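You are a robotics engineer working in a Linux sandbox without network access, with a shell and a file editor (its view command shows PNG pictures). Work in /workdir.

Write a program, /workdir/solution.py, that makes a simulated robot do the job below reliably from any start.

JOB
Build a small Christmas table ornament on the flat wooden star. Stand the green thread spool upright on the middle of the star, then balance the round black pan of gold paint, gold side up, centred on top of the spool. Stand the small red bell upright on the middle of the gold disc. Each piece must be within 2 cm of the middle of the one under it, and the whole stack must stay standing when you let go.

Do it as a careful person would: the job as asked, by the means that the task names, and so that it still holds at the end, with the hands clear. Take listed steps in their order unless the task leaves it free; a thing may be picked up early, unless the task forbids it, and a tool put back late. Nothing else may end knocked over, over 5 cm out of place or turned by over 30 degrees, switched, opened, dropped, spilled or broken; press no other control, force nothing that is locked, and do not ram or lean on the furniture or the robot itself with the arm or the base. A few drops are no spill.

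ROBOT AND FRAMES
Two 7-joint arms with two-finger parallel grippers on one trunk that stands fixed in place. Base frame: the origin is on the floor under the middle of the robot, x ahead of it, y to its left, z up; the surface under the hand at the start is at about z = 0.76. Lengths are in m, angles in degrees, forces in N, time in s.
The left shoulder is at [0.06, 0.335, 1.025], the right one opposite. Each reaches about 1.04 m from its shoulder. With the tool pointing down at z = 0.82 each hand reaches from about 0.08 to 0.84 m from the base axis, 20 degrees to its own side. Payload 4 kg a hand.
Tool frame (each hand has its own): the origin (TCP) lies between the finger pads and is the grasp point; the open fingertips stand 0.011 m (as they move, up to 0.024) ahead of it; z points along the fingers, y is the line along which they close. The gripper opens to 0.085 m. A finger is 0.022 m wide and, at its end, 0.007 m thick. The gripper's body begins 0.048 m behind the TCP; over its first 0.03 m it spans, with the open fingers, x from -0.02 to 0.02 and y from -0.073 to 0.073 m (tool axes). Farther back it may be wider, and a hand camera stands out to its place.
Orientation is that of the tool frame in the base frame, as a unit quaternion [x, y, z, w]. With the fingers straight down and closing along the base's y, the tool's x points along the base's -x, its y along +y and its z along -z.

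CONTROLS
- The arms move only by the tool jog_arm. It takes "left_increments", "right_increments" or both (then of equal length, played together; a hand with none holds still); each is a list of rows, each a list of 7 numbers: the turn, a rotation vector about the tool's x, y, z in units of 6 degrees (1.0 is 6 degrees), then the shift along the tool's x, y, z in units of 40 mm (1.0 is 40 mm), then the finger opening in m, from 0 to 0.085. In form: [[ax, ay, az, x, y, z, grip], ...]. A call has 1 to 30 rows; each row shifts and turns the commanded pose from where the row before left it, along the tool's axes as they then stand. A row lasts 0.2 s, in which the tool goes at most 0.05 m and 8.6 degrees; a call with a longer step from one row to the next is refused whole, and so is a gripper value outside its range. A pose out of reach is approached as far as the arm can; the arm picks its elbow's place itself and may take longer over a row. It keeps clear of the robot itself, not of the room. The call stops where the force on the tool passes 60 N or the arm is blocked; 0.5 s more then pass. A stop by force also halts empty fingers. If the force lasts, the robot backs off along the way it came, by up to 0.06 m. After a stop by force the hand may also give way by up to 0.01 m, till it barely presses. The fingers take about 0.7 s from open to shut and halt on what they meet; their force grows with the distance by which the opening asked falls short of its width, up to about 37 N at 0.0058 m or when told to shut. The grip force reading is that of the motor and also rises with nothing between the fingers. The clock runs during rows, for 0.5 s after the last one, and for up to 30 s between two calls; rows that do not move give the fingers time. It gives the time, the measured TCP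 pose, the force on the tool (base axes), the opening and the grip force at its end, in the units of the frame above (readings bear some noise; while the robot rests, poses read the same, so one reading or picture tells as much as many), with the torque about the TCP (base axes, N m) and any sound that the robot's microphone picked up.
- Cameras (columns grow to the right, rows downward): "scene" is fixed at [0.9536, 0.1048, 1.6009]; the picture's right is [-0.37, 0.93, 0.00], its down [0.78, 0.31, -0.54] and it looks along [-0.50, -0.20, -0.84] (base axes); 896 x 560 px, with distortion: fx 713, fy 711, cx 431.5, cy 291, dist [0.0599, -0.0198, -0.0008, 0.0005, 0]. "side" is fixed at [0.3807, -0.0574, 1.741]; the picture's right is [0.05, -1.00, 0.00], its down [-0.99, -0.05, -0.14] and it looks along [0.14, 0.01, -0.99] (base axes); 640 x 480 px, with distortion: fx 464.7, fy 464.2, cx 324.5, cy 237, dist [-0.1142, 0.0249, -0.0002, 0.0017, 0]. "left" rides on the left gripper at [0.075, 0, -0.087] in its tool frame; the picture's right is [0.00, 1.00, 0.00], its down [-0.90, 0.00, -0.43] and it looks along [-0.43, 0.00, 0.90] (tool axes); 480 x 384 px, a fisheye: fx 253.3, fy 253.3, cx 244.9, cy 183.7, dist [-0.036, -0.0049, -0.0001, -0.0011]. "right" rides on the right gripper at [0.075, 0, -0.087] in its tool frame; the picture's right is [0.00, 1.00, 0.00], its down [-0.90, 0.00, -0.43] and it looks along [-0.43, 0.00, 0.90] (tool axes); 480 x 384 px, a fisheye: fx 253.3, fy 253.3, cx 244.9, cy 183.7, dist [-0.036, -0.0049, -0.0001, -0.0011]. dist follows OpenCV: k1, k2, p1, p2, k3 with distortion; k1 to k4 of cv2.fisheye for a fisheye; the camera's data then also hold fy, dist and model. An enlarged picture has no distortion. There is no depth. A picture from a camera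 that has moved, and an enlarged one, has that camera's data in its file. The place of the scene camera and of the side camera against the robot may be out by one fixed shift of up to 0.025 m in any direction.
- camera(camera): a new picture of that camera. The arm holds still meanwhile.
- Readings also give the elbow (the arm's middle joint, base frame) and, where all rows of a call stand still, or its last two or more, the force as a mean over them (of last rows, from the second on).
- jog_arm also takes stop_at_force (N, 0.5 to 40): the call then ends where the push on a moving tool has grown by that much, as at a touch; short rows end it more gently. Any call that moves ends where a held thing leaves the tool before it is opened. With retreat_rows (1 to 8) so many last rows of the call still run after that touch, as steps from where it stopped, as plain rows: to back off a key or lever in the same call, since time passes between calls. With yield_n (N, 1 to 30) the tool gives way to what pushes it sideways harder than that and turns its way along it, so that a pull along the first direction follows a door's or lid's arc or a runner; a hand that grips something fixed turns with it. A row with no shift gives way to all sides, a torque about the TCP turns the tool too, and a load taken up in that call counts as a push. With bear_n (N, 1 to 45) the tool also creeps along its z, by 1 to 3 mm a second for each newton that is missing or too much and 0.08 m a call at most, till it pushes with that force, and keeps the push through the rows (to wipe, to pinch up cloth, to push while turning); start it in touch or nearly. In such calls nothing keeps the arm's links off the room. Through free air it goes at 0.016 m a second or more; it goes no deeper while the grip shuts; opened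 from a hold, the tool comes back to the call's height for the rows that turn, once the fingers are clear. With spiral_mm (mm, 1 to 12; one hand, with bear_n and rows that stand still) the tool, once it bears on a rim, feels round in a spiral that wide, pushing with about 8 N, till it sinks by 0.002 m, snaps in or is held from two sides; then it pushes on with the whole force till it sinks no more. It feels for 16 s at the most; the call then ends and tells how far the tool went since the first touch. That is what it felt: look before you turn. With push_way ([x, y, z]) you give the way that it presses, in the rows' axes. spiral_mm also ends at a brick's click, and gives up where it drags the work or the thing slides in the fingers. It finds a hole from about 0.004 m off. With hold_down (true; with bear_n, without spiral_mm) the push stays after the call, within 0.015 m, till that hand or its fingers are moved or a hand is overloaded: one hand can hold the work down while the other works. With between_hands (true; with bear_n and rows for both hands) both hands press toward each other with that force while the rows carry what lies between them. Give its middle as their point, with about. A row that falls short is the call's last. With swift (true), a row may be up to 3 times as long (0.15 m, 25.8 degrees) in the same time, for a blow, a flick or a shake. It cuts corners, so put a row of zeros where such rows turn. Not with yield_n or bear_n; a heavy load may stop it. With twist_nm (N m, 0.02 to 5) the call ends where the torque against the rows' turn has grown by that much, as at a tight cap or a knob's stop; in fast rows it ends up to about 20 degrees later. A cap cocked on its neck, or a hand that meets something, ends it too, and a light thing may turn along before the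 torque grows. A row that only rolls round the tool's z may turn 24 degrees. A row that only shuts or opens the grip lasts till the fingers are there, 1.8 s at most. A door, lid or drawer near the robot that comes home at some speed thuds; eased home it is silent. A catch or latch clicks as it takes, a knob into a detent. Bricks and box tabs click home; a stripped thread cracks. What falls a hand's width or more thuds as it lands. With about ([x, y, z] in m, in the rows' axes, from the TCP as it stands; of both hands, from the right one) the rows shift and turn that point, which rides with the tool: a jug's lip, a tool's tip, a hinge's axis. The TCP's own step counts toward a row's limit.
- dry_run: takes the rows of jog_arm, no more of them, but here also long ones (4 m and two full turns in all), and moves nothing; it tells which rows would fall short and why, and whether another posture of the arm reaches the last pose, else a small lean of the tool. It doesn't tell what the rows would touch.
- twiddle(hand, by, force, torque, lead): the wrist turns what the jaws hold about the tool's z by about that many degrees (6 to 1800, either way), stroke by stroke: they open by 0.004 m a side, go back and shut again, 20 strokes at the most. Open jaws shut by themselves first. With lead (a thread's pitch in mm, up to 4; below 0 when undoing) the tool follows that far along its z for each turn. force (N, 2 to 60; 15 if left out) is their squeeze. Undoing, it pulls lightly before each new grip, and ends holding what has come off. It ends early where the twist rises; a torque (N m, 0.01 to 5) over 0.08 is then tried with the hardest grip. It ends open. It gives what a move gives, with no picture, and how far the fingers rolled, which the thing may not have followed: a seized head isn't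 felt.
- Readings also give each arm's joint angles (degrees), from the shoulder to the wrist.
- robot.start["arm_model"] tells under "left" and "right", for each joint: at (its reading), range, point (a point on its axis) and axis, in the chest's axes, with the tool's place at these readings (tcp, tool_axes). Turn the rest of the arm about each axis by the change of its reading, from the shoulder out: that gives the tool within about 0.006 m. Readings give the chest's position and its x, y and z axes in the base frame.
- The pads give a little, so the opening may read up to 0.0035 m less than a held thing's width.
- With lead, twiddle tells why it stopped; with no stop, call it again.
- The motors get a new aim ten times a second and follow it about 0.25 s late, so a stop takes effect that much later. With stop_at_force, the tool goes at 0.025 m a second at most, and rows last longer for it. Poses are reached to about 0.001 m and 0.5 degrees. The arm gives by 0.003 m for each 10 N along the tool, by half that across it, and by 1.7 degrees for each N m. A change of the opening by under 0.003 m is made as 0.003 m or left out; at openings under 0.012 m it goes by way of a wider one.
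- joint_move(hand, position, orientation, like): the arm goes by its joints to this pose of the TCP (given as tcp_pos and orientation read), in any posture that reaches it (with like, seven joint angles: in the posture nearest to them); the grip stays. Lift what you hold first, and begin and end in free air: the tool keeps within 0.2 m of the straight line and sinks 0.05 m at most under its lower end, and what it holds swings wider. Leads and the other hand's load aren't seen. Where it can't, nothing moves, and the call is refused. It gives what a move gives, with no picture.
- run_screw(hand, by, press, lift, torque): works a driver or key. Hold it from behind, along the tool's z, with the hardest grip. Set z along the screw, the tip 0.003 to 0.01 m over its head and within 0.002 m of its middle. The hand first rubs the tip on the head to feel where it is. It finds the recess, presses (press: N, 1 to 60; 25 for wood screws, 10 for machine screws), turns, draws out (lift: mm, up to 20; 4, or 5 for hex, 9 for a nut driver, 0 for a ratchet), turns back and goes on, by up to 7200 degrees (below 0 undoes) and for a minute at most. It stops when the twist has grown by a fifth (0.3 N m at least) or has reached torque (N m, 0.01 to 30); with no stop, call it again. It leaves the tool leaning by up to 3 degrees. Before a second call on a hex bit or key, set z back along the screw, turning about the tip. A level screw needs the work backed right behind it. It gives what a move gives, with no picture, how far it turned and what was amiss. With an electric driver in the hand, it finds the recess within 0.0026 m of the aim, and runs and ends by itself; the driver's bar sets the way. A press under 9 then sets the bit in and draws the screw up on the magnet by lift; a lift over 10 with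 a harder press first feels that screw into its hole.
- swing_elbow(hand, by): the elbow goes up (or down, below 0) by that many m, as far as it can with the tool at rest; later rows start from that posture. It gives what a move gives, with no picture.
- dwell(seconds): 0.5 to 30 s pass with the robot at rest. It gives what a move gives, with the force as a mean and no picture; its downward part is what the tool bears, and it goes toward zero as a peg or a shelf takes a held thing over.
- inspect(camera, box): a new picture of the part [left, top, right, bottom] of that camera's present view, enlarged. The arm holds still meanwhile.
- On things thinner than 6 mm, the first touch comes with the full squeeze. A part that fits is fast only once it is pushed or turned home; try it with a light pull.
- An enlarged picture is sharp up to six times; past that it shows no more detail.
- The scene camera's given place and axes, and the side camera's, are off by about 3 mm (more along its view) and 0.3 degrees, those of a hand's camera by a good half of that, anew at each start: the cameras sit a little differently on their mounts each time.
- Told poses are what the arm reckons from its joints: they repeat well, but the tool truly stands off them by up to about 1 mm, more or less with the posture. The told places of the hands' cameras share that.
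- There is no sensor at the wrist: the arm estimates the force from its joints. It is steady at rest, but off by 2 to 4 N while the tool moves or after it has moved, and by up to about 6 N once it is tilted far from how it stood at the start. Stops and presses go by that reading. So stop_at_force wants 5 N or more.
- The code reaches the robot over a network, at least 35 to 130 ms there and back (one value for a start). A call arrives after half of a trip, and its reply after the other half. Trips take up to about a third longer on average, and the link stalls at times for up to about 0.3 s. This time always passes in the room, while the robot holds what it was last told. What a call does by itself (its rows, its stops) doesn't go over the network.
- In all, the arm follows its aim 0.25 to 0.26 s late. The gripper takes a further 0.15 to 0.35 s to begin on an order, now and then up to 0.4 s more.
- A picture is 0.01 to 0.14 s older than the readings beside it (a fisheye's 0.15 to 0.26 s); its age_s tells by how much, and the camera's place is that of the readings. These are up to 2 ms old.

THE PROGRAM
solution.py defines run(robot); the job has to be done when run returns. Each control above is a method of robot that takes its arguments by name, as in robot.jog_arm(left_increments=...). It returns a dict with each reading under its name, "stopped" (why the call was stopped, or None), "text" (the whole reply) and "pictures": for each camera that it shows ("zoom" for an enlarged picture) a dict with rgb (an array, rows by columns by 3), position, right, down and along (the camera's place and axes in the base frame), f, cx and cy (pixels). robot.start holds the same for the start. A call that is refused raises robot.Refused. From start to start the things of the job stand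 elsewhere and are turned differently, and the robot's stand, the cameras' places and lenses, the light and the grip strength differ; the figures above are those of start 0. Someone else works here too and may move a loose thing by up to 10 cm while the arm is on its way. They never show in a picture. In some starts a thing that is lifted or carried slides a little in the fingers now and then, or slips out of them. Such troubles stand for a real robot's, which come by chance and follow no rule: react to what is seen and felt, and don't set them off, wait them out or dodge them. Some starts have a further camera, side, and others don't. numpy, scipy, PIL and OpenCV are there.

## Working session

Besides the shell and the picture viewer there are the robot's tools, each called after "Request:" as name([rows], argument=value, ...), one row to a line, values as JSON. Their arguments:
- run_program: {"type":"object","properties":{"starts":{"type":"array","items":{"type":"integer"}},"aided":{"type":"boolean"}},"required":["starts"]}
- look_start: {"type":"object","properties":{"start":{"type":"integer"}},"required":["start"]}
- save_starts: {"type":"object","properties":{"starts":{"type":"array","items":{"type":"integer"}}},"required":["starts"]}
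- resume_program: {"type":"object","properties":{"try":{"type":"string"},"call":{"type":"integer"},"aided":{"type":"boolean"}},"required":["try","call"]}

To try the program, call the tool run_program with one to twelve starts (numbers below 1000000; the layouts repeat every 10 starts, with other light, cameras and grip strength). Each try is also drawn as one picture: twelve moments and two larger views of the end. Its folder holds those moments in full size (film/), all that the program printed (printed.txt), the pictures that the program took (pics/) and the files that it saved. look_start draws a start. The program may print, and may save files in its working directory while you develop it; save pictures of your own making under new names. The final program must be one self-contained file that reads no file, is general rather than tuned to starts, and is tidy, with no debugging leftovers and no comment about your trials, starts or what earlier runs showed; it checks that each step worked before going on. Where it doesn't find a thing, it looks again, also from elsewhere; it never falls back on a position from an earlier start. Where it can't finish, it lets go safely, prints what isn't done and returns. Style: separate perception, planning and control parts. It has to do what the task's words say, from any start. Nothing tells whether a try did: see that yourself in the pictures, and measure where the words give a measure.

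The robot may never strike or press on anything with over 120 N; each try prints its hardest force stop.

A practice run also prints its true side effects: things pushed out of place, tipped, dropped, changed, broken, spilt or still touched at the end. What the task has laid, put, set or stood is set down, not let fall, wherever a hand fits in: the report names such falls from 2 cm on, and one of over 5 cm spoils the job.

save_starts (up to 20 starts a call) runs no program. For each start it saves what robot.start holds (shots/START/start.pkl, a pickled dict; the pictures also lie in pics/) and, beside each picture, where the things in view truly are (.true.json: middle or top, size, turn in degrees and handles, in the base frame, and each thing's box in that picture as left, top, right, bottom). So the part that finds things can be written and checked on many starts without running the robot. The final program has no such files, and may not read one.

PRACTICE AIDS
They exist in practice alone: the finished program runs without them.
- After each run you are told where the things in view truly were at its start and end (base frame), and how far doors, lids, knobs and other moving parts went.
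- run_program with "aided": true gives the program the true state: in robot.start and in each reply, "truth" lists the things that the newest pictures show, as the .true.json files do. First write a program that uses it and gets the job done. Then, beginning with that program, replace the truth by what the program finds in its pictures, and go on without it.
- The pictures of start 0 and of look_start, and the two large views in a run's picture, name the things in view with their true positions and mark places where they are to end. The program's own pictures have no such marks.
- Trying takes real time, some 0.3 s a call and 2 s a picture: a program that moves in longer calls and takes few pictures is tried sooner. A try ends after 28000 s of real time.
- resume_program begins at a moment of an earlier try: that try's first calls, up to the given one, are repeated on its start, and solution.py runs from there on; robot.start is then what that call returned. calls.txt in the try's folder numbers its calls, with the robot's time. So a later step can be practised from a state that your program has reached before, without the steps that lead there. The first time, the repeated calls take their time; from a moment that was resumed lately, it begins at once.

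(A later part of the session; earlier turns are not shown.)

```bash
cd /workdir; cat > /tmp/s.py <<'E'
import json,glob,pickle,numpy as np
for s in range(20):
    d={}
    for f in sorted(glob.glob(f'shots/{s}/pics/*.true.json')):
        for t in json.load(open(f))['things']:
            d.setdefault(t['name'],[t,[]])[1].append(f.split('_')[1].split('.')[0])
    st=pickle.load(open(f'shots/{s}/start.pkl','rb'))
    print('---',s,list(st['pictures']),st['left_tcp_pos'],st['right_tcp_pos'],st['chest position'], st['pictures']['scene']['position'])
    for n,(t,c) in sorted(d.items()):
        print('  ',n,t['centre'],t.get('size'),t.get('yaw'),t.get('tilt'),t.get('foot_top_z'),c)
print({k:v for k,v in st.items() if k!='pictures'})
print({k:v for k,v in st['pictures']['left'].items() if k!='rgb'})
E
python3 /tmp/s.py
```

```text
--- 0 ['scene', 'right', 'left', 'side'] [0.4321, 0.1574, 1.0562] [0.4312, -0.1595, 1.0802] [0.0, 0.0001, 1.0249] [0.9536 0.1048 1.6009]
   bell ornament [0.53, -0.099, 0.769] [0.022, 0.022, 0.018] 8.0 0 [0.76, 0.778] ['left', 'right', 'scene', 'side']
   gift tag [0.72, -0.21, 0.76] None None None None ['left', 'right', 'scene', 'side']
   gold paint pan [0.767, -0.194, 0.766] [0.058, 0.058, 0.011] 148.0 0 [0.76, 0.772] ['left', 'right', 'scene', 'side']
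   thread spool [0.716, 0.105, 0.781] [0.028, 0.028, 0.043] -147.0 0 [0.76, 0.803] ['left', 'right', 'scene', 'side']
   wooden star [0.448, 0.084, 0.762] [0.086, 0.081, 0.005] 33.0 0 [0.76, 0.765] ['left', 'right', 'scene', 'side']
--- 1 ['scene', 'right', 'left', 'side'] [0.4434, 0.1226, 1.0734] [0.4841, -0.2464, 0.9854] [-0.0, -0.0002, 1.0249] [1.0858 0.1379 1.4386]
   bell ornament [0.465, 0.13, 0.769] [0.022, 0.022, 0.018] -173.0 0 [0.76, 0.778] ['left', 'right', 'scene', 'side']
   creasing pen [0.71, -0.074, 0.765] [0.136, 0.012, 0.01] 6.0 0 [0.76, 0.77] ['left', 'right', 'scene', 'side']
   eraser [0.835, -0.085, 0.765] [0.046, 0.019, 0.011] -70.0 0 [0.76, 0.771] ['left', 'right', 'scene', 'side']
   gift tag [0.67, -0.26, 0.76] None None None None ['left', 'left', 'right', 'right', 'scene', 'scene', 'side', 'side']
   glue stick [0.85, -0.17, 0.797] [0.021, 0.021, 0.074] -90.0 0 [0.76, 0.834] ['left', 'right', 'scene', 'side']
   glue stick cap [0.85, -0.17, 0.831] [0.023, 0.023, 0.025] -90.0 0 [0.818, 0.843] ['left', 'right', 'scene', 'side']
   gold paint pan [0.546, -0.387, 0.765] [0.058, 0.058, 0.011] 19.0 0 [0.76, 0.771] ['left', 'right', 'scene', 'side']
   ink pad [0.675, -0.48, 0.767] [0.078, 0.056, 0.014] -90.0 0 [0.76, 0.774] ['left', 'right', 'scene', 'side']
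   ink pad lid [0.674, -0.48, 0.777] None None None None ['left', 'right', 'scene', 'side']
   paper burnisher [0.702, -0.135, 0.763] [0.143, 0.02, 0.006] -4.0 0 [0.76, 0.766] ['left', 'right', 'scene', 'side']
   star stamp [0.79, -0.38, 0.79] [0.036, 0.036, 0.061] -98.0 0 [0.76, 0.821] ['left', 'right', 'scene', 'side']
   thread spool [0.721, -0.003, 0.781] [0.028, 0.028, 0.043] 142.0 0 [0.76, 0.803] ['left', 'right', 'scene', 'side']
   wooden star [0.546, -0.217, 0.762] [0.086, 0.081, 0.005] 59.0 0 [0.76, 0.765] ['left', 'right', 'scene', 'side']
--- 2 ['scene', 'right', 'left', 'side'] [0.4955, 0.2236, 1.0281] [0.5095, -0.1877, 1.0251] [-0.0002, 0.0, 1.0249] [ 0.9029 -0.3219  1.4352]
   bell ornament [0.601, -0.222, 0.769] [0.022, 0.022, 0.018] -169.0 0 [0.76, 0.778] ['left', 'right', 'scene', 'side']
   bonbon charm [0.754, 0.44, 0.763] [0.03, 0.016, 0.006] -117.0 0 [0.76, 0.766] ['left', 'right', 'scene', 'side']
   creasing pen [0.76, -0.024, 0.765] [0.136, 0.012, 0.01] 6.0 0 [0.76, 0.77] ['left', 'right', 'scene', 'side']
   gift tag [0.72, -0.21, 0.76] None None None None ['left', 'left', 'right', 'right', 'scene', 'scene', 'side', 'side']
   glue stick cap [0.9, -0.12, 0.831] [0.023, 0.023, 0.025] -90.0 0 [0.818, 0.843] ['left', 'right', 'scene', 'side']
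   gold paint pan [0.578, 0.094, 0.765] [0.058, 0.058, 0.011] 114.0 0 [0.76, 0.771] ['left', 'right', 'scene', 'side']
   ink pad [0.725, -0.43, 0.767] [0.078, 0.056, 0.014] -90.0 0 [0.76, 0.774] ['left', 'right', 'scene', 'side']
   ink pad lid [0.724, -0.43, 0.777] None None None None ['left', 'right', 'scene', 'side']
   paper burnisher [0.752, -0.085, 0.763] [0.143, 0.02, 0.006] -4.0 0 [0.76, 0.766] ['left', 'right', 'scene', 'side']
   star stamp [0.84, -0.33, 0.79] [0.036, 0.036, 0.061] -98.0 0 [0.76, 0.821] ['left', 'right', 'scene', 'side']
   striped card [0.825, 0.254, 0.76] None None None None ['left', 'right', 'scene', 'side']
   thread spool [0.651, 0.161, 0.781] [0.028, 0.028, 0.043] 166.0 0 [0.76, 0.803] ['left', 'right', 'scene', 'side']
   wooden star [0.525, -0.031, 0.762] [0.086, 0.081, 0.005] 62.0 0 [0.76, 0.765] ['left', 'right', 'scene', 'side']
--- 3 ['scene', 'right', 'left', 'side'] [0.501, 0.2107, 1.0417] [0.5182, -0.2887, 1.0163] [0.0, -0.0001, 1.0247] [0.9356 0.1272 1.5615]
   bell ornament [0.424, 0.024, 0.769] [0.022, 0.022, 0.018] -38.0 0 [0.76, 0.778] ['left', 'right', 'scene', 'side']
   bonbon charm [0.754, 0.44, 0.763] [0.03, 0.016, 0.006] -117.0 0 [0.76, 0.766] ['left', 'right', 'scene', 'side']
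   creasing pen [0.76, -0.024, 0.765] [0.136, 0.012, 0.01] 6.0 0 [0.76, 0.77] ['left', 'right', 'scene', 'side']
   gift tag [0.715, -0.305, 0.76] None None None None ['left', 'left', 'right', 'right', 'scene', 'scene', 'side', 'side']
   gold paint pan [0.638, -0.3, 0.765] [0.058, 0.058, 0.011] -128.0 0 [0.76, 0.771] ['left', 'right', 'scene', 'side']
   ink pad [0.725, -0.43, 0.767] [0.078, 0.056, 0.014] -90.0 0 [0.76, 0.774] ['left', 'right', 'scene', 'side']
   ink pad lid [0.724, -0.43, 0.777] None None None None ['left', 'right', 'scene', 'side']
   paper burnisher [0.752, -0.085, 0.763] [0.143, 0.02, 0.006] -4.0 0 [0.76, 0.766] ['left', 'right', 'scene', 'side']
   star stamp [0.84, -0.33, 0.79] [0.036, 0.036, 0.061] -98.0 0 [0.76, 0.821] ['left', 'right', 'scene', 'side']
   striped card [0.825, 0.255, 0.76] None None None None ['left', 'right', 'scene', 'side']
   thread spool [0.793, 0.067, 0.781] [0.028, 0.028, 0.043] 163.0 0 [0.76, 0.803] ['left', 'right', 'scene', 'side']
   wooden star [0.705, -0.148, 0.763] [0.086, 0.081, 0.005] -85.0 0 [0.76, 0.765] ['left', 'right', 'scene', 'side']
--- 4 ['scene', 'right', 'left', 'side'] [0.4991, 0.2146, 0.9826] [0.4952, -0.224, 0.982] [-0.0001, -0.0, 1.0248] [1.0972 0.0539 1.439 ]
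   bell ornament [0.403, -0.163, 0.769] [0.022, 0.022, 0.018] -110.0 0 [0.76, 0.778] ['left', 'right', 'scene', 'side']
   bonbon charm [0.704, 0.49, 0.763] [0.03, 0.016, 0.006] -117.0 0 [0.76, 0.766] ['left', 'right', 'scene', 'side']
   creasing pen [0.71, 0.026, 0.765] [0.136, 0.012, 0.01] 6.0 0 [0.76, 0.77] ['left', 'right', 'scene', 'side']
   gift tag [0.665, -0.255, 0.76] None None None None ['left', 'left', 'right', 'right', 'scene', 'scene', 'side', 'side']
   glue stick [0.85, -0.07, 0.797] [0.021, 0.021, 0.074] -90.0 0 [0.76, 0.834] ['left', 'right', 'scene', 'side']
   glue stick cap [0.85, -0.07, 0.831] [0.023, 0.023, 0.025] -90.0 0 [0.818, 0.843] ['left', 'right', 'scene', 'side']
   gold paint pan [0.41, -0.246, 0.765] [0.058, 0.058, 0.011] -110.0 0 [0.76, 0.771] ['left', 'right', 'scene', 'side']
   ink pad [0.675, -0.38, 0.767] [0.078, 0.056, 0.014] -90.0 0 [0.76, 0.774] ['left', 'right', 'scene', 'side']
   ink pad lid [0.674, -0.38, 0.777] None None None None ['left', 'right', 'scene', 'side']
   paper burnisher [0.702, -0.035, 0.763] [0.143, 0.02, 0.006] -4.0 0 [0.76, 0.766] ['left', 'right', 'scene', 'side']
   ruler [0.814, 0.295, 0.761] [0.318, 0.037, 0.002] -91.0 0 [0.76, 0.762] ['left', 'right', 'scene', 'side']
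   star stamp [0.79, -0.28, 0.79] [0.036, 0.036, 0.061] -98.0 0 [0.76, 0.821] ['left', 'right', 'scene', 'side']
   striped card [0.775, 0.304, 0.76] None None None None ['left', 'right', 'scene', 'side']
   thread spool [0.748, 0.177, 0.781] [0.028, 0.028, 0.043] -73.0 0 [0.76, 0.803] ['left', 'right', 'scene', 'side']
   wooden star [0.414, 0.021, 0.762] [0.086, 0.081, 0.005] 80.0 0 [0.76, 0.765] ['left', 'right', 'scene', 'side']
--- 5 ['scene', 'right', 'left', 'side'] [0.5233, 0.1475, 0.9957] [0.4474, -0.3078, 1.0573] [-0.0, -0.0002, 1.025] [ 1.0824 -0.1575  1.381 ]
   bell ornament [0.511, 0.007, 0.769] [0.022, 0.022, 0.018] 22.0 0 [0.76, 0.778] ['left', 'right', 'scene', 'side']
   bonbon charm [0.754, 0.44, 0.763] [0.03, 0.016, 0.006] -117.0 0 [0.76, 0.766] ['left', 'right', 'scene', 'side']
   creasing pen [0.76, -0.024, 0.765] [0.136, 0.012, 0.01] 6.0 0 [0.76, 0.77] ['left', 'right', 'scene', 'side']
   gift tag [0.715, -0.305, 0.76] None None None None ['left', 'left', 'right', 'right', 'scene', 'scene', 'side', 'side']
   gold paint pan [0.54, -0.338, 0.765] [0.058, 0.058, 0.011] 150.0 0 [0.76, 0.771] ['left', 'right', 'scene', 'side']
   ink pad [0.725, -0.43, 0.767] [0.078, 0.056, 0.014] -90.0 0 [0.76, 0.774] ['left', 'right', 'scene', 'side']
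   ink pad lid [0.724, -0.43, 0.777] None None None None ['left', 'right', 'scene', 'side']
   paper burnisher [0.752, -0.085, 0.763] [0.143, 0.02, 0.006] -4.0 0 [0.76, 0.766] ['left', 'right', 'scene', 'side']
   ruler [0.864, 0.245, 0.761] [0.318, 0.037, 0.002] -91.0 0 [0.76, 0.762] ['left', 'right', 'scene', 'side']
   striped card [0.825, 0.254, 0.76] None None None None ['left', 'right', 'scene', 'side']
   thread spool [0.645, 0.008, 0.781] [0.028, 0.028, 0.043] 46.0 0 [0.76, 0.803] ['left', 'right', 'scene', 'side']
   wooden star [0.661, -0.175, 0.763] [0.086, 0.081, 0.005] -68.0 0 [0.76, 0.765] ['left', 'right', 'scene', 'side']
--- 6 ['scene', 'right', 'left', 'side'] [0.4993, 0.2141, 1.0403] [0.4898, -0.2357, 1.0451] [-0.0001, 0.0001, 1.0249] [1.1169 0.145  1.3663]
   bell ornament [0.527, -0.194, 0.769] [0.022, 0.022, 0.018] 135.0 0 [0.76, 0.778] ['left', 'right', 'scene', 'side']
   bonbon charm [0.754, 0.44, 0.763] [0.03, 0.016, 0.006] -117.0 0 [0.76, 0.766] ['left', 'right', 'scene', 'side']
   creasing pen [0.76, -0.024, 0.765] [0.136, 0.012, 0.01] 6.0 0 [0.76, 0.77] ['left', 'right', 'scene', 'side']
   gift tag [0.72, -0.21, 0.76] None None None None ['left', 'left', 'right', 'right', 'scene', 'scene', 'side', 'side']
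   gold paint pan [0.505, -0.037, 0.765] [0.058, 0.058, 0.011] 30.0 0 [0.76, 0.771] ['left', 'right', 'scene', 'side']
   ink pad [0.725, -0.43, 0.767] [0.078, 0.056, 0.014] -90.0 0 [0.76, 0.774] ['left', 'right', 'scene', 'side']
   ink pad lid [0.724, -0.43, 0.777] None None None None ['left', 'right', 'scene', 'side']
   paper burnisher [0.752, -0.085, 0.763] [0.143, 0.02, 0.006] -4.0 0 [0.76, 0.766] ['left', 'right', 'scene', 'side']
   star stamp [0.84, -0.33, 0.79] [0.036, 0.036, 0.061] -98.0 0 [0.76, 0.821] ['left', 'right', 'scene', 'side']
   striped card [0.825, 0.254, 0.76] None None None None ['left', 'right', 'scene', 'side']
   thread spool [0.736, -0.152, 0.781] [0.028, 0.028, 0.043] -4.0 0 [0.76, 0.803] ['left', 'right', 'scene', 'side']
   wooden star [0.658, 0.239, 0.763] [0.086, 0.081, 0.005] -90.0 0 [0.76, 0.765] ['left', 'right', 'scene', 'side']
--- 7 ['scene', 'right', 'left', 'side'] [0.4715, 0.2697, 1.0703] [0.4894, -0.2363, 1.0059] [-0.0001, 0.0, 1.025] [ 0.9536 -0.275   1.5311]
   bell ornament [0.43, -0.146, 0.769] [0.022, 0.022, 0.018] 147.0 0 [0.76, 0.778] ['left', 'right', 'scene', 'side']
   creasing pen [0.76, -0.024, 0.765] [0.136, 0.012, 0.01] 6.0 0 [0.76, 0.77] ['left', 'right', 'scene', 'side']
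   gift tag [0.72, -0.21, 0.76] None None None None ['left', 'left', 'right', 'right', 'scene', 'scene', 'side', 'side']
   gold paint pan [0.515, -0.141, 0.765] [0.058, 0.058, 0.011] -81.0 0 [0.76, 0.771] ['left', 'right', 'scene', 'side']
   ink pad [0.725, -0.43, 0.767] [0.078, 0.056, 0.014] -90.0 0 [0.76, 0.774] ['left', 'right', 'scene', 'side']
   ink pad lid [0.724, -0.43, 0.777] None None None None ['left', 'right', 'scene', 'side']
   paper burnisher [0.752, -0.085, 0.763] [0.143, 0.02, 0.006] -4.0 0 [0.76, 0.766] ['left', 'right', 'scene', 'side']
   star stamp [0.84, -0.33, 0.79] [0.036, 0.036, 0.061] -98.0 0 [0.76, 0.821] ['left', 'right', 'scene', 'side']
   thread spool [0.813, 0.092, 0.781] [0.028, 0.028, 0.043] 131.0 0 [0.76, 0.803] ['left', 'right', 'scene', 'side']
   wooden star [0.573, 0.197, 0.762] [0.086, 0.081, 0.005] 55.0 0 [0.76, 0.765] ['left', 'right', 'scene', 'side']
--- 8 ['scene', 'right', 'left', 'side'] [0.531, 0.1134, 1.0218] [0.4782, -0.2582, 1.0544] [0.0001, 0.0001, 1.0247] [0.8956 0.0406 1.5376]
   bell ornament [0.679, -0.032, 0.769] [0.022, 0.022, 0.018] 152.0 0 [0.76, 0.778] ['left', 'right', 'scene', 'side']
   bonbon charm [0.704, 0.39, 0.763] [0.03, 0.016, 0.006] -117.0 0 [0.76, 0.766] ['left', 'right', 'scene', 'side']
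   creasing pen [0.71, -0.074, 0.765] [0.136, 0.012, 0.01] 6.0 0 [0.76, 0.77] ['left', 'right', 'scene', 'side']
   gift tag [0.67, -0.26, 0.76] None None None None ['left', 'left', 'right', 'right', 'scene', 'scene', 'side', 'side']
   glue stick cap [0.85, -0.17, 0.831] [0.023, 0.023, 0.025] -90.0 0 [0.818, 0.843] ['left', 'right', 'scene', 'side']
   gold paint pan [0.408, 0.019, 0.765] [0.058, 0.058, 0.011] 0.0 0 [0.76, 0.771] ['left', 'right', 'scene', 'side']
   graphite pencil [0.857, 0.237, 0.764] [0.153, 0.008, 0.007] 106.0 0 [0.76, 0.767] ['left', 'right', 'scene', 'side']
   ink pad [0.675, -0.48, 0.767] [0.078, 0.056, 0.014] -90.0 0 [0.76, 0.774] ['left', 'right', 'scene', 'side']
   ink pad lid [0.674, -0.48, 0.777] None None None None ['left', 'right', 'scene', 'side']
   paper burnisher [0.702, -0.135, 0.763] [0.143, 0.02, 0.006] -4.0 0 [0.76, 0.766] ['left', 'right', 'scene', 'side']
   ruler [0.814, 0.195, 0.761] [0.318, 0.037, 0.002] -91.0 0 [0.76, 0.762] ['left', 'right', 'scene', 'side']
   star stamp [0.79, -0.38, 0.79] [0.036, 0.036, 0.061] -98.0 0 [0.76, 0.821] ['left', 'right', 'scene', 'side']
   striped card [0.775, 0.204, 0.76] None None None None ['left', 'right', 'scene', 'side']
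   thread spool [0.719, -0.18, 0.781] [0.028, 0.028, 0.043] -63.0 0 [0.76, 0.803] ['left', 'right', 'scene', 'side']
   wooden star [0.597, -0.217, 0.763] [0.086, 0.081, 0.005] 157.0 0 [0.76, 0.765] ['left', 'right', 'scene', 'side']
--- 9 ['scene', 'right', 'left', 'side'] [0.44, 0.1329, 1.0808] [0.4112, -0.2065, 1.0814] [0.0001, -0.0001, 1.0249] [ 0.6385 -0.5006  1.5494]
   bell ornament [0.433, 0.035, 0.769] [0.022, 0.022, 0.018] 72.0 0 [0.76, 0.778] ['left', 'right', 'scene', 'side']
   creasing pen [0.66, -0.024, 0.765] [0.136, 0.012, 0.01] 6.0 0 [0.76, 0.77] ['left', 'right', 'scene', 'side']
   gift tag [0.62, -0.21, 0.76] None None None None ['left', 'left', 'right', 'right', 'scene', 'scene', 'side', 'side']
   gold paint pan [0.339, -0.211, 0.765] [0.058, 0.058, 0.011] -76.0 0 [0.76, 0.771] ['left', 'right', 'scene', 'side']
   ink pad [0.625, -0.43, 0.767] [0.078, 0.056, 0.014] -90.0 0 [0.76, 0.774] ['left', 'right', 'scene', 'side']
   ink pad lid [0.624, -0.43, 0.777] None None None None ['left', 'right', 'scene', 'side']
   paper burnisher [0.652, -0.085, 0.763] [0.143, 0.02, 0.006] -4.0 0 [0.76, 0.766] ['left', 'right', 'scene', 'side']
   striped card [0.725, 0.255, 0.76] None None None None ['left', 'right', 'scene', 'side']
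   thread spool [0.563, 0.086, 0.781] [0.028, 0.028, 0.043] 5.0 0 [0.76, 0.803] ['left', 'right', 'scene', 'side']
   wooden star [0.628, -0.165, 0.763] [0.086, 0.081, 0.005] -115.0 0 [0.76, 0.766] ['left', 'right', 'scene', 'side']
--- 10 ['scene', 'right', 'left', 'side'] [0.4851, 0.2451, 1.0636] [0.4818, -0.2509, 1.0619] [0.0, 0.0, 1.0246] [ 0.7333 -0.4886  1.5746]
   bell ornament [0.53, -0.099, 0.769] [0.022, 0.022, 0.018] 8.0 0 [0.76, 0.778] ['left', 'right', 'scene', 'side']
   bonbon charm [0.754, 0.44, 0.763] [0.03, 0.016, 0.006] -117.0 0 [0.76, 0.766] ['left', 'right', 'scene', 'side']
   gift tag [0.715, -0.305, 0.76] None None None None ['left', 'left', 'right', 'right', 'scene', 'scene', 'side', 'side']
< truncated lines 132-159 >
....763] [0.143, 0.02, 0.006] -4.0 0 [0.76, 0.766] ['left', 'right', 'scene', 'side']
   ruler [0.864, 0.245, 0.761] [0.318, 0.037, 0.002] -91.0 0 [0.76, 0.762] ['left', 'right', 'scene', 'side']
   star stamp [0.84, -0.33, 0.79] [0.036, 0.036, 0.061] -98.0 0 [0.76, 0.821] ['left', 'right', 'scene', 'side']
   striped card [0.825, 0.254, 0.76] None None None None ['left', 'right', 'scene', 'side']
   thread spool [0.651, 0.161, 0.781] [0.028, 0.028, 0.043] 166.0 0 [0.76, 0.803] ['left', 'right', 'scene', 'side']
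   wooden star [0.525, -0.031, 0.762] [0.086, 0.081, 0.005] 62.0 0 [0.76, 0.765] ['left', 'right', 'scene', 'side']
--- 13 ['scene', 'right', 'left', 'side'] [0.5126, 0.1798, 1.0102] [0.4795, -0.2555, 1.015] [-0.0001, -0.0, 1.0249] [ 0.7771 -0.4991  1.5494]
   bell ornament [0.424, 0.024, 0.769] [0.022, 0.022, 0.018] -38.0 0 [0.76, 0.778] ['left', 'right', 'scene', 'side']
   bonbon charm [0.754, 0.44, 0.763] [0.03, 0.016, 0.006] -117.0 0 [0.76, 0.766] ['left', 'right', 'scene', 'side']
   creasing pen [0.76, -0.024, 0.765] [0.136, 0.012, 0.01] 6.0 0 [0.76, 0.77] ['left', 'right', 'scene', 'side']
   gift tag [0.715, -0.305, 0.76] None None None None ['left', 'left', 'right', 'right', 'scene', 'scene', 'side', 'side']
   gold paint pan [0.638, -0.3, 0.765] [0.058, 0.058, 0.011] -128.0 0 [0.76, 0.771] ['left', 'right', 'scene', 'side']
   ink pad [0.725, -0.43, 0.767] [0.078, 0.056, 0.014] -90.0 0 [0.76, 0.774] ['left', 'right', 'scene', 'side']
   ink pad lid [0.724, -0.43, 0.777] None None None None ['left', 'right', 'scene', 'side']
   paper burnisher [0.752, -0.085, 0.763] [0.143, 0.02, 0.006] -4.0 0 [0.76, 0.766] ['left', 'right', 'scene', 'side']
   ruler [0.864, 0.245, 0.761] [0.318, 0.037, 0.002] -91.0 0 [0.76, 0.762] ['left', 'right', 'scene', 'side']
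   star stamp [0.84, -0.33, 0.79] [0.036, 0.036, 0.061] -98.0 0 [0.76, 0.821] ['left', 'right', 'scene', 'side']
   striped card [0.825, 0.255, 0.76] None None None None ['left', 'right', 'scene', 'side']
   thread spool [0.793, 0.067, 0.781] [0.028, 0.028, 0.043] 163.0 0 [0.76, 0.803] ['left', 'right', 'scene', 'side']
   wooden star [0.705, -0.148, 0.763] [0.086, 0.081, 0.005] -85.0 0 [0.76, 0.765] ['left', 'right', 'scene', 'side']
--- 14 ['scene', 'right', 'left', 'side'] [0.5013, 0.2109, 1.0165] [0.4317, -0.1578, 1.0596] [-0.0001, -0.0, 1.0247] [ 0.8505 -0.3989  1.5557]
   bell ornament [0.403, -0.163, 0.769] [0.022, 0.022, 0.018] -110.0 0 [0.76, 0.778] ['left', 'right', 'scene', 'side']
   bonbon charm [0.704, 0.49, 0.763] [0.03, 0.016, 0.006] -117.0 0 [0.76, 0.766] ['left', 'right', 'scene', 'side']
   creasing pen [0.71, 0.026, 0.765] [0.136, 0.012, 0.01] 6.0 0 [0.76, 0.77] ['left', 'right', 'scene', 'side']
   gift tag [0.67, -0.16, 0.76] None None None None ['left', 'left', 'right', 'right', 'scene', 'scene', 'side', 'side']
   gold paint pan [0.41, -0.246, 0.765] [0.058, 0.058, 0.011] -110.0 0 [0.76, 0.771] ['left', 'right', 'scene', 'side']
   ink pad [0.675, -0.38, 0.767] [0.078, 0.056, 0.014] -90.0 0 [0.76, 0.774] ['left', 'right', 'scene', 'side']
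   ink pad lid [0.674, -0.38, 0.777] None None None None ['left', 'right', 'scene', 'side']
   paper burnisher [0.702, -0.035, 0.763] [0.143, 0.02, 0.006] -4.0 0 [0.76, 0.766] ['left', 'right', 'scene', 'side']
   ruler [0.814, 0.295, 0.761] [0.318, 0.037, 0.002] -91.0 0 [0.76, 0.762] ['left', 'right', 'scene', 'side']
   striped card [0.775, 0.305, 0.76] None None None None ['left', 'right', 'scene', 'side']
   thread spool [0.748, 0.177, 0.781] [0.028, 0.028, 0.043] -73.0 0 [0.76, 0.803] ['left', 'right', 'scene', 'side']
   wooden star [0.414, 0.021, 0.762] [0.086, 0.081, 0.005] 80.0 0 [0.76, 0.765] ['left', 'right', 'scene', 'side']
--- 15 ['scene', 'right', 'left', 'side'] [0.523, 0.1476, 0.9828] [0.5004, -0.3784, 1.0136] [0.0001, 0.0, 1.0248] [0.9738 0.2318 1.3782]
   bell ornament [0.511, 0.007, 0.769] [0.022, 0.022, 0.018] 22.0 0 [0.76, 0.778] ['left', 'right', 'scene', 'side']
   bonbon charm [0.754, 0.44, 0.763] [0.03, 0.016, 0.006] -117.0 0 [0.76, 0.766] ['left', 'right', 'scene', 'side']
   creasing pen [0.76, -0.024, 0.765] [0.136, 0.012, 0.01] 6.0 0 [0.76, 0.77] ['left', 'right', 'scene', 'side']
   gift tag [0.715, -0.305, 0.76] None None None None ['left', 'left', 'right', 'right', 'scene', 'scene', 'side', 'side']
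   gold paint pan [0.54, -0.338, 0.765] [0.058, 0.058, 0.011] 150.0 0 [0.76, 0.771] ['left', 'right', 'scene', 'side']
   ink pad [0.725, -0.43, 0.767] [0.078, 0.056, 0.014] -90.0 0 [0.76, 0.774] ['left', 'right', 'scene', 'side']
   ink pad lid [0.724, -0.43, 0.777] None None None None ['left', 'right', 'scene', 'side']
   paper burnisher [0.752, -0.085, 0.763] [0.143, 0.02, 0.006] -4.0 0 [0.76, 0.766] ['left', 'right', 'scene', 'side']
   ruler [0.864, 0.245, 0.761] [0.318, 0.037, 0.002] -91.0 0 [0.76, 0.762] ['left', 'right', 'scene', 'side']
   star stamp [0.84, -0.33, 0.79] [0.036, 0.036, 0.061] -98.0 0 [0.76, 0.821] ['left', 'right', 'scene', 'side']
   striped card [0.825, 0.255, 0.76] None None None None ['left', 'right', 'scene', 'side']
   thread spool [0.645, 0.008, 0.781] [0.028, 0.028, 0.043] 46.0 0 [0.76, 0.803] ['left', 'right', 'scene', 'side']
   wooden star [0.661, -0.175, 0.763] [0.086, 0.081, 0.005] -68.0 0 [0.76, 0.765] ['left', 'right', 'scene', 'side']
--- 16 ['scene', 'right', 'left', 'side'] [0.4473, 0.106, 1.0331] [0.4524, -0.3015, 1.0672] [-0.0002, 0.0, 1.025] [ 1.1224 -0.2296  1.3501]
   bell ornament [0.527, -0.194, 0.769] [0.022, 0.022, 0.018] 135.0 0 [0.76, 0.778] ['left', 'right', 'scene', 'side']
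   creasing pen [0.76, -0.024, 0.765] [0.136, 0.012, 0.01] 6.0 0 [0.76, 0.77] ['left', 'right', 'scene', 'side']
   gift tag [0.715, -0.305, 0.76] None None None None ['left', 'left', 'right', 'right', 'scene', 'scene', 'side', 'side']
   gold paint pan [0.505, -0.037, 0.765] [0.058, 0.058, 0.011] 30.0 0 [0.76, 0.771] ['left', 'right', 'scene', 'side']
   ink pad [0.725, -0.43, 0.767] [0.078, 0.056, 0.014] -90.0 0 [0.76, 0.774] ['left', 'right', 'scene', 'side']
   ink pad lid [0.724, -0.43, 0.777] None None None None ['left', 'right', 'scene', 'side']
   paper burnisher [0.752, -0.085, 0.763] [0.143, 0.02, 0.006] -4.0 0 [0.76, 0.766] ['left', 'right', 'scene', 'side']
   thread spool [0.736, -0.152, 0.781] [0.028, 0.028, 0.043] -4.0 0 [0.76, 0.803] ['left', 'right', 'scene', 'side']
   wooden star [0.658, 0.239, 0.763] [0.086, 0.081, 0.005] -90.0 0 [0.76, 0.765] ['left', 'right', 'scene', 'side']
--- 17 ['scene', 'right', 'left', 'side'] [0.4997, 0.2139, 1.0634] [0.5137, -0.1776, 0.9961] [0.0, 0.0, 1.0248] [1.0011 0.1171 1.5723]
   bell ornament [0.43, -0.146, 0.769] [0.022, 0.022, 0.018] 147.0 0 [0.76, 0.778] ['left', 'right', 'scene', 'side']
   creasing pen [0.76, -0.024, 0.765] [0.136, 0.012, 0.01] 6.0 0 [0.76, 0.77] ['left', 'right', 'scene', 'side']
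   gift tag [0.72, -0.21, 0.76] None None None None ['left', 'left', 'right', 'right', 'scene', 'scene', 'side', 'side']
   glue stick [0.9, -0.12, 0.797] [0.021, 0.021, 0.074] -90.0 0 [0.76, 0.834] ['left', 'right', 'scene', 'side']
   glue stick cap [0.9, -0.12, 0.831] [0.023, 0.023, 0.025] -90.0 0 [0.818, 0.843] ['left', 'right', 'scene', 'side']
   gold paint pan [0.515, -0.141, 0.765] [0.058, 0.058, 0.011] -81.0 0 [0.76, 0.771] ['left', 'right', 'scene', 'side']
   ink pad [0.725, -0.43, 0.767] [0.078, 0.056, 0.014] -90.0 0 [0.76, 0.774] ['left', 'right', 'scene', 'side']
   ink pad lid [0.724, -0.43, 0.777] None None None None ['left', 'right', 'scene', 'side']
   paper burnisher [0.752, -0.085, 0.763] [0.143, 0.02, 0.006] -4.0 0 [0.76, 0.766] ['left', 'right', 'scene', 'side']
   star stamp [0.84, -0.33, 0.79] [0.036, 0.036, 0.061] -98.0 0 [0.76, 0.821] ['left', 'right', 'scene', 'side']
   striped card [0.825, 0.255, 0.76] None None None None ['left', 'right', 'scene', 'side']
   thread spool [0.813, 0.092, 0.781] [0.028, 0.028, 0.043] 131.0 0 [0.76, 0.803] ['left', 'right', 'scene', 'side']
   wooden star [0.572, 0.197, 0.762] [0.086, 0.081, 0.005] 55.0 0 [0.76, 0.765] ['left', 'right', 'scene', 'side']
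--- 18 ['scene', 'right', 'left', 'side'] [0.4419, 0.1274, 1.0684] [0.5387, -0.3218, 0.9841] [0.0001, 0.0001, 1.0248] [ 0.9007 -0.2482  1.5311]
   bell ornament [0.679, -0.032, 0.769] [0.022, 0.022, 0.018] 152.0 0 [0.76, 0.778] ['left', 'right', 'scene', 'side']
   creasing pen [0.71, -0.074, 0.765] [0.136, 0.012, 0.01] 6.0 0 [0.76, 0.77] ['left', 'right', 'scene', 'side']
   eraser [0.835, -0.085, 0.765] [0.046, 0.019, 0.011] -70.0 0 [0.76, 0.771] ['left', 'right', 'scene', 'side']
   gift tag [0.665, -0.355, 0.76] None None None None ['left', 'left', 'right', 'right', 'scene', 'scene', 'side', 'side']
   glue stick [0.85, -0.17, 0.797] [0.021, 0.021, 0.074] -90.0 0 [0.76, 0.834] ['left', 'right', 'scene', 'side']
   glue stick cap [0.85, -0.17, 0.831] [0.023, 0.023, 0.025] -90.0 0 [0.818, 0.843] ['left', 'right', 'scene', 'side']
   gold paint pan [0.408, 0.019, 0.765] [0.058, 0.058, 0.011] 0.0 0 [0.76, 0.771] ['left', 'right', 'scene', 'side']
   ink pad [0.675, -0.48, 0.767] [0.078, 0.056, 0.014] -90.0 0 [0.76, 0.774] ['left', 'right', 'scene', 'side']
   ink pad lid [0.674, -0.48, 0.777] None None None None ['left', 'right', 'scene', 'side']
   paper burnisher [0.702, -0.135, 0.763] [0.143, 0.02, 0.006] -4.0 0 [0.76, 0.766] ['left', 'right', 'scene', 'side']
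   star stamp [0.79, -0.38, 0.79] [0.036, 0.036, 0.061] -98.0 0 [0.76, 0.821] ['left', 'right', 'scene', 'side']
   thread spool [0.719, -0.18, 0.781] [0.028, 0.028, 0.043] -63.0 0 [0.76, 0.803] ['left', 'right', 'scene', 'side']
   wooden star [0.597, -0.217, 0.763] [0.086, 0.081, 0.005] 157.0 0 [0.76, 0.765] ['left', 'right', 'scene', 'side']
--- 19 ['scene', 'right', 'left', 'side'] [0.4458, 0.1124, 1.0674] [0.5058, -0.1981, 0.9876] [0.0001, 0.0001, 1.0247] [0.7116 0.3553 1.5242]
   bell ornament [0.433, 0.035, 0.769] [0.022, 0.022, 0.018] 72.0 0 [0.76, 0.778] ['left', 'right', 'scene', 'side']
   creasing pen [0.66, -0.024, 0.765] [0.136, 0.012, 0.01] 6.0 0 [0.76, 0.77] ['left', 'right', 'scene', 'side']
   eraser [0.785, -0.035, 0.765] [0.046, 0.019, 0.011] -70.0 0 [0.76, 0.771] ['left', 'right', 'scene', 'side']
   gift tag [0.62, -0.21, 0.76] None None None None ['left', 'left', 'right', 'right', 'scene', 'scene', 'side', 'side']
   glue stick [0.8, -0.12, 0.797] [0.021, 0.021, 0.074] -90.0 0 [0.76, 0.834] ['left', 'right', 'scene', 'side']
   glue stick cap [0.8, -0.12, 0.831] [0.023, 0.023, 0.025] -90.0 0 [0.818, 0.843] ['left', 'right', 'scene', 'side']
   gold paint pan [0.339, -0.211, 0.765] [0.058, 0.058, 0.011] -76.0 0 [0.76, 0.771] ['left', 'right', 'scene', 'side']
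   ink pad [0.625, -0.43, 0.767] [0.078, 0.056, 0.014] -90.0 0 [0.76, 0.774] ['left', 'right', 'scene', 'side']
   ink pad lid [0.624, -0.43, 0.777] None None None None ['left', 'right', 'scene', 'side']
   paper burnisher [0.652, -0.085, 0.763] [0.143, 0.02, 0.006] -4.0 0 [0.76, 0.766] ['left', 'right', 'scene', 'side']
   star stamp [0.74, -0.33, 0.79] [0.036, 0.036, 0.061] -98.0 0 [0.76, 0.821] ['left', 'right', 'scene', 'side']
   striped card [0.725, 0.255, 0.76] None None None None ['left', 'right', 'scene', 'side']
   thread spool [0.563, 0.086, 0.781] [0.028, 0.028, 0.043] 5.0 0 [0.76, 0.803] ['left', 'right', 'scene', 'side']
   wooden star [0.628, -0.165, 0.763] [0.086, 0.081, 0.005] -115.0 0 [0.76, 0.766] ['left', 'right', 'scene', 'side']
   wrapped sweet [0.885, -0.145, 0.766] [0.048, 0.017, 0.012] -105.0 0 [0.76, 0.772] ['left', 'right', 'scene', 'side']
{'stopped': None, 'text': 'clock: 0.0\nleft_tcp_pos: [0.4458, 0.1124, 1.0674]\nleft_orientation: [0.0, 1.0, 0.001, 0.0]\nleft_force: [0.0, 0.0, 0.0]\nleft_wrist_torque: [0.0, 0.0, 0.0]\nleft_grip_width: 0.0852\nleft_finger_force: 0.1\nleft_joint angles: [9.8, 20.9, -28.9, 79.6, 10.0, 82.1, 141.5]\nleft_elbow: [0.206, 0.311, 1.4189]\nright_tcp_pos: [0.5058, -0.1981, 0.9876]\nright_orientation: [0.0, 1.0, 0.0, 0.0]\nright_force: [0.0, 0.0, 0.0]\nright_wrist_torque: [0.0, 0.0, 0.0]\nright_grip_width: 0.0852\nright_finger_force: 0.0\nright_joint angles: [-14.1, 32.4, -49.9, 85.6, 25.3, 73.7, 141.5]\nright_elbow: [0.2731, -0.391, 1.3829]\nchest position: [0.0001, 0.0001, 1.0247]\nchest axes: [[1.0, 0.0, 0.0], [0.0, 1.0, 0.0], [0.0, 0.0, 1.0]]', 'clock': 0.0, 'left_tcp_pos': [0.4458, 0.1124, 1.0674], 'left_orientation': [0.0, 1.0, 0.001, 0.0], 'left_force': [0.0, 0.0, 0.0], 'left_wrist_torque': [0.0, 0.0, 0.0], 'left_grip_width':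 0.0852, 'left_finger_force': 0.1, 'left_joint angles': [9.8, 20.9, -28.9, 79.6, 10.0, 82.1, 141.5], 'left_elbow': [0.206, 0.311, 1.4189], 'right_tcp_pos': [0.5058, -0.1981, 0.9876], 'right_orientation': [0.0, 1.0, 0.0, 0.0], 'right_force': [0.0, 0.0, 0.0], 'right_wrist_torque': [0.0, 0.0, 0.0], 'right_grip_width': 0.0852, 'right_finger_force': 0.0, 'right_joint angles': [-14.1, 32.4, -49.9, 85.6, 25.3, 73.7, 141.5], 'right_elbow': [0.2731, -0.391, 1.3829], 'chest position': [0.0001, 0.0001, 1.0247], 'chest axes': [[1.0, 0.0, 0.0], [0.0, 1.0, 0.0], [0.0, 0.0, 1.0]], 'arm_model': {'left': {'at': [9.81, 20.88, -28.86, 79.55, 10.03, 82.14, 141.51], 'range': [[-175.0, 175.0], [-126.0, 126.0], [-175.0, 175.0], [2.0, 145.0], [-175.0, 175.0], [-117.0, 117.0], [-175.0, 175.0]], 'point': [[0.06, 0.33, -0.1284], [0.0609, 0.3353, 0.0], [0.1359, 0.3288, 0.1966], [0.206, 0.311, 0.3942], [0.3639, 0.1776, 0.3666], [0.446, 0.1122, 0.352], [0.4458, 0.1123, 0.1846]], 'axis': [[0.0, 0.0, -1.0], [0.1705, 0.9854, 0.0], [0.3512, -0.0608, 0.9343], [0.5936, 0.7861, -0.1721], [0.7757, -0.6159, -0.1376], [0.6219, 0.7831, 0.0005], [-0.0003, 0.0009, -1.0]], 'slides': [False, False, False, False, False, False, False], 'tcp': [0.4458, 0.1124, 0.0425], 'tool_axes': [[-1.0, -0.0006, 0.0003], [-0.0006, 1.0, 0.0009], [-0.0003, 0.0009, -1.0]]}, 'right': {'at': [-14.12, 32.41, -49.91, 85.65, 25.27, 73.72, 141.53], 'range': [[-175.0, 175.0], [-126.0, 126.0], [-175.0, 175.0], [2.0, 145.0], [-175.0, 175.0], [-117.0, 117.0], [-175.0, 175.0]], 'point': [[0.06, -0.33, -0.1284], [0.0587, -0.3352, 0.0], [0.1665, -0.3689, 0.1776], [0.2728, -0.3914, 0.3578], [0.4264, -0.2619, 0.3021], [0.5059, -0.1984, 0.2724], [0.5058, -0.1982, 0.1049]], 'axis': [[0.0, 0.0, 1.0], [0.244, 0.9698, 0.0], [-0.5198, 0.1308, -0.8442], [-0.4692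, 0.7821, 0.41], [-0.7513, -0.5976, 0.2801], [-0.6225, 0.7827, 0.0003], [0.0, -0.0004, 1.0]], 'slides': [False, False, False, False, False, False, False], 'tcp': [0.5058, -0.1982, -0.0371], 'tool_axes': [[-1.0, -0.0004, 0.0], [-0.0004, 1.0, 0.0004], [0.0, 0.0004, -1.0]]}}}
{'position': array([0.3701, 0.1116, 1.155 ]), 'right': array([3.e-04, 1.e+00, 1.e-03]), 'down': array([ 9.019e-01, -7.000e-04,  4.320e-01]), 'along': array([ 4.320e-01,  8.000e-04, -9.019e-01]), 'f': 253.3, 'cx': 244.9, 'cy': 183.7, 'fy': 253.3, 'dist': array([-0.036 , -0.0049, -0.0001, -0.0011]), 'model': 'fisheye', 'age_s': 0.241}
```

```bash
cd /workdir; mkdir -p v; cat > /tmp/m.py <<'E'
import cv2,numpy as np
for k,rng in enumerate([range(0,6),range(6,12)]):
    ims=[cv2.imread(f'shots/{s}/pics/000_scene.png') for s in rng]
    ims=[cv2.resize(i,(896,560)) for i in ims]
    cv2.imwrite(f'v/scene{k}.jpg',np.vstack([np.hstack(ims[i:i+2]) for i in (0,2,4)]))
ims=[cv2.imread(f'shots/{s}/pics/000_side.png') for s in range(12)]
cv2.imwrite(f'v/side.jpg',np.vstack([np.hstack(ims[i:i+3]) for i in (0,3,6,9)]))
E
python3 /tmp/m.py
```

```text
(no output)
```

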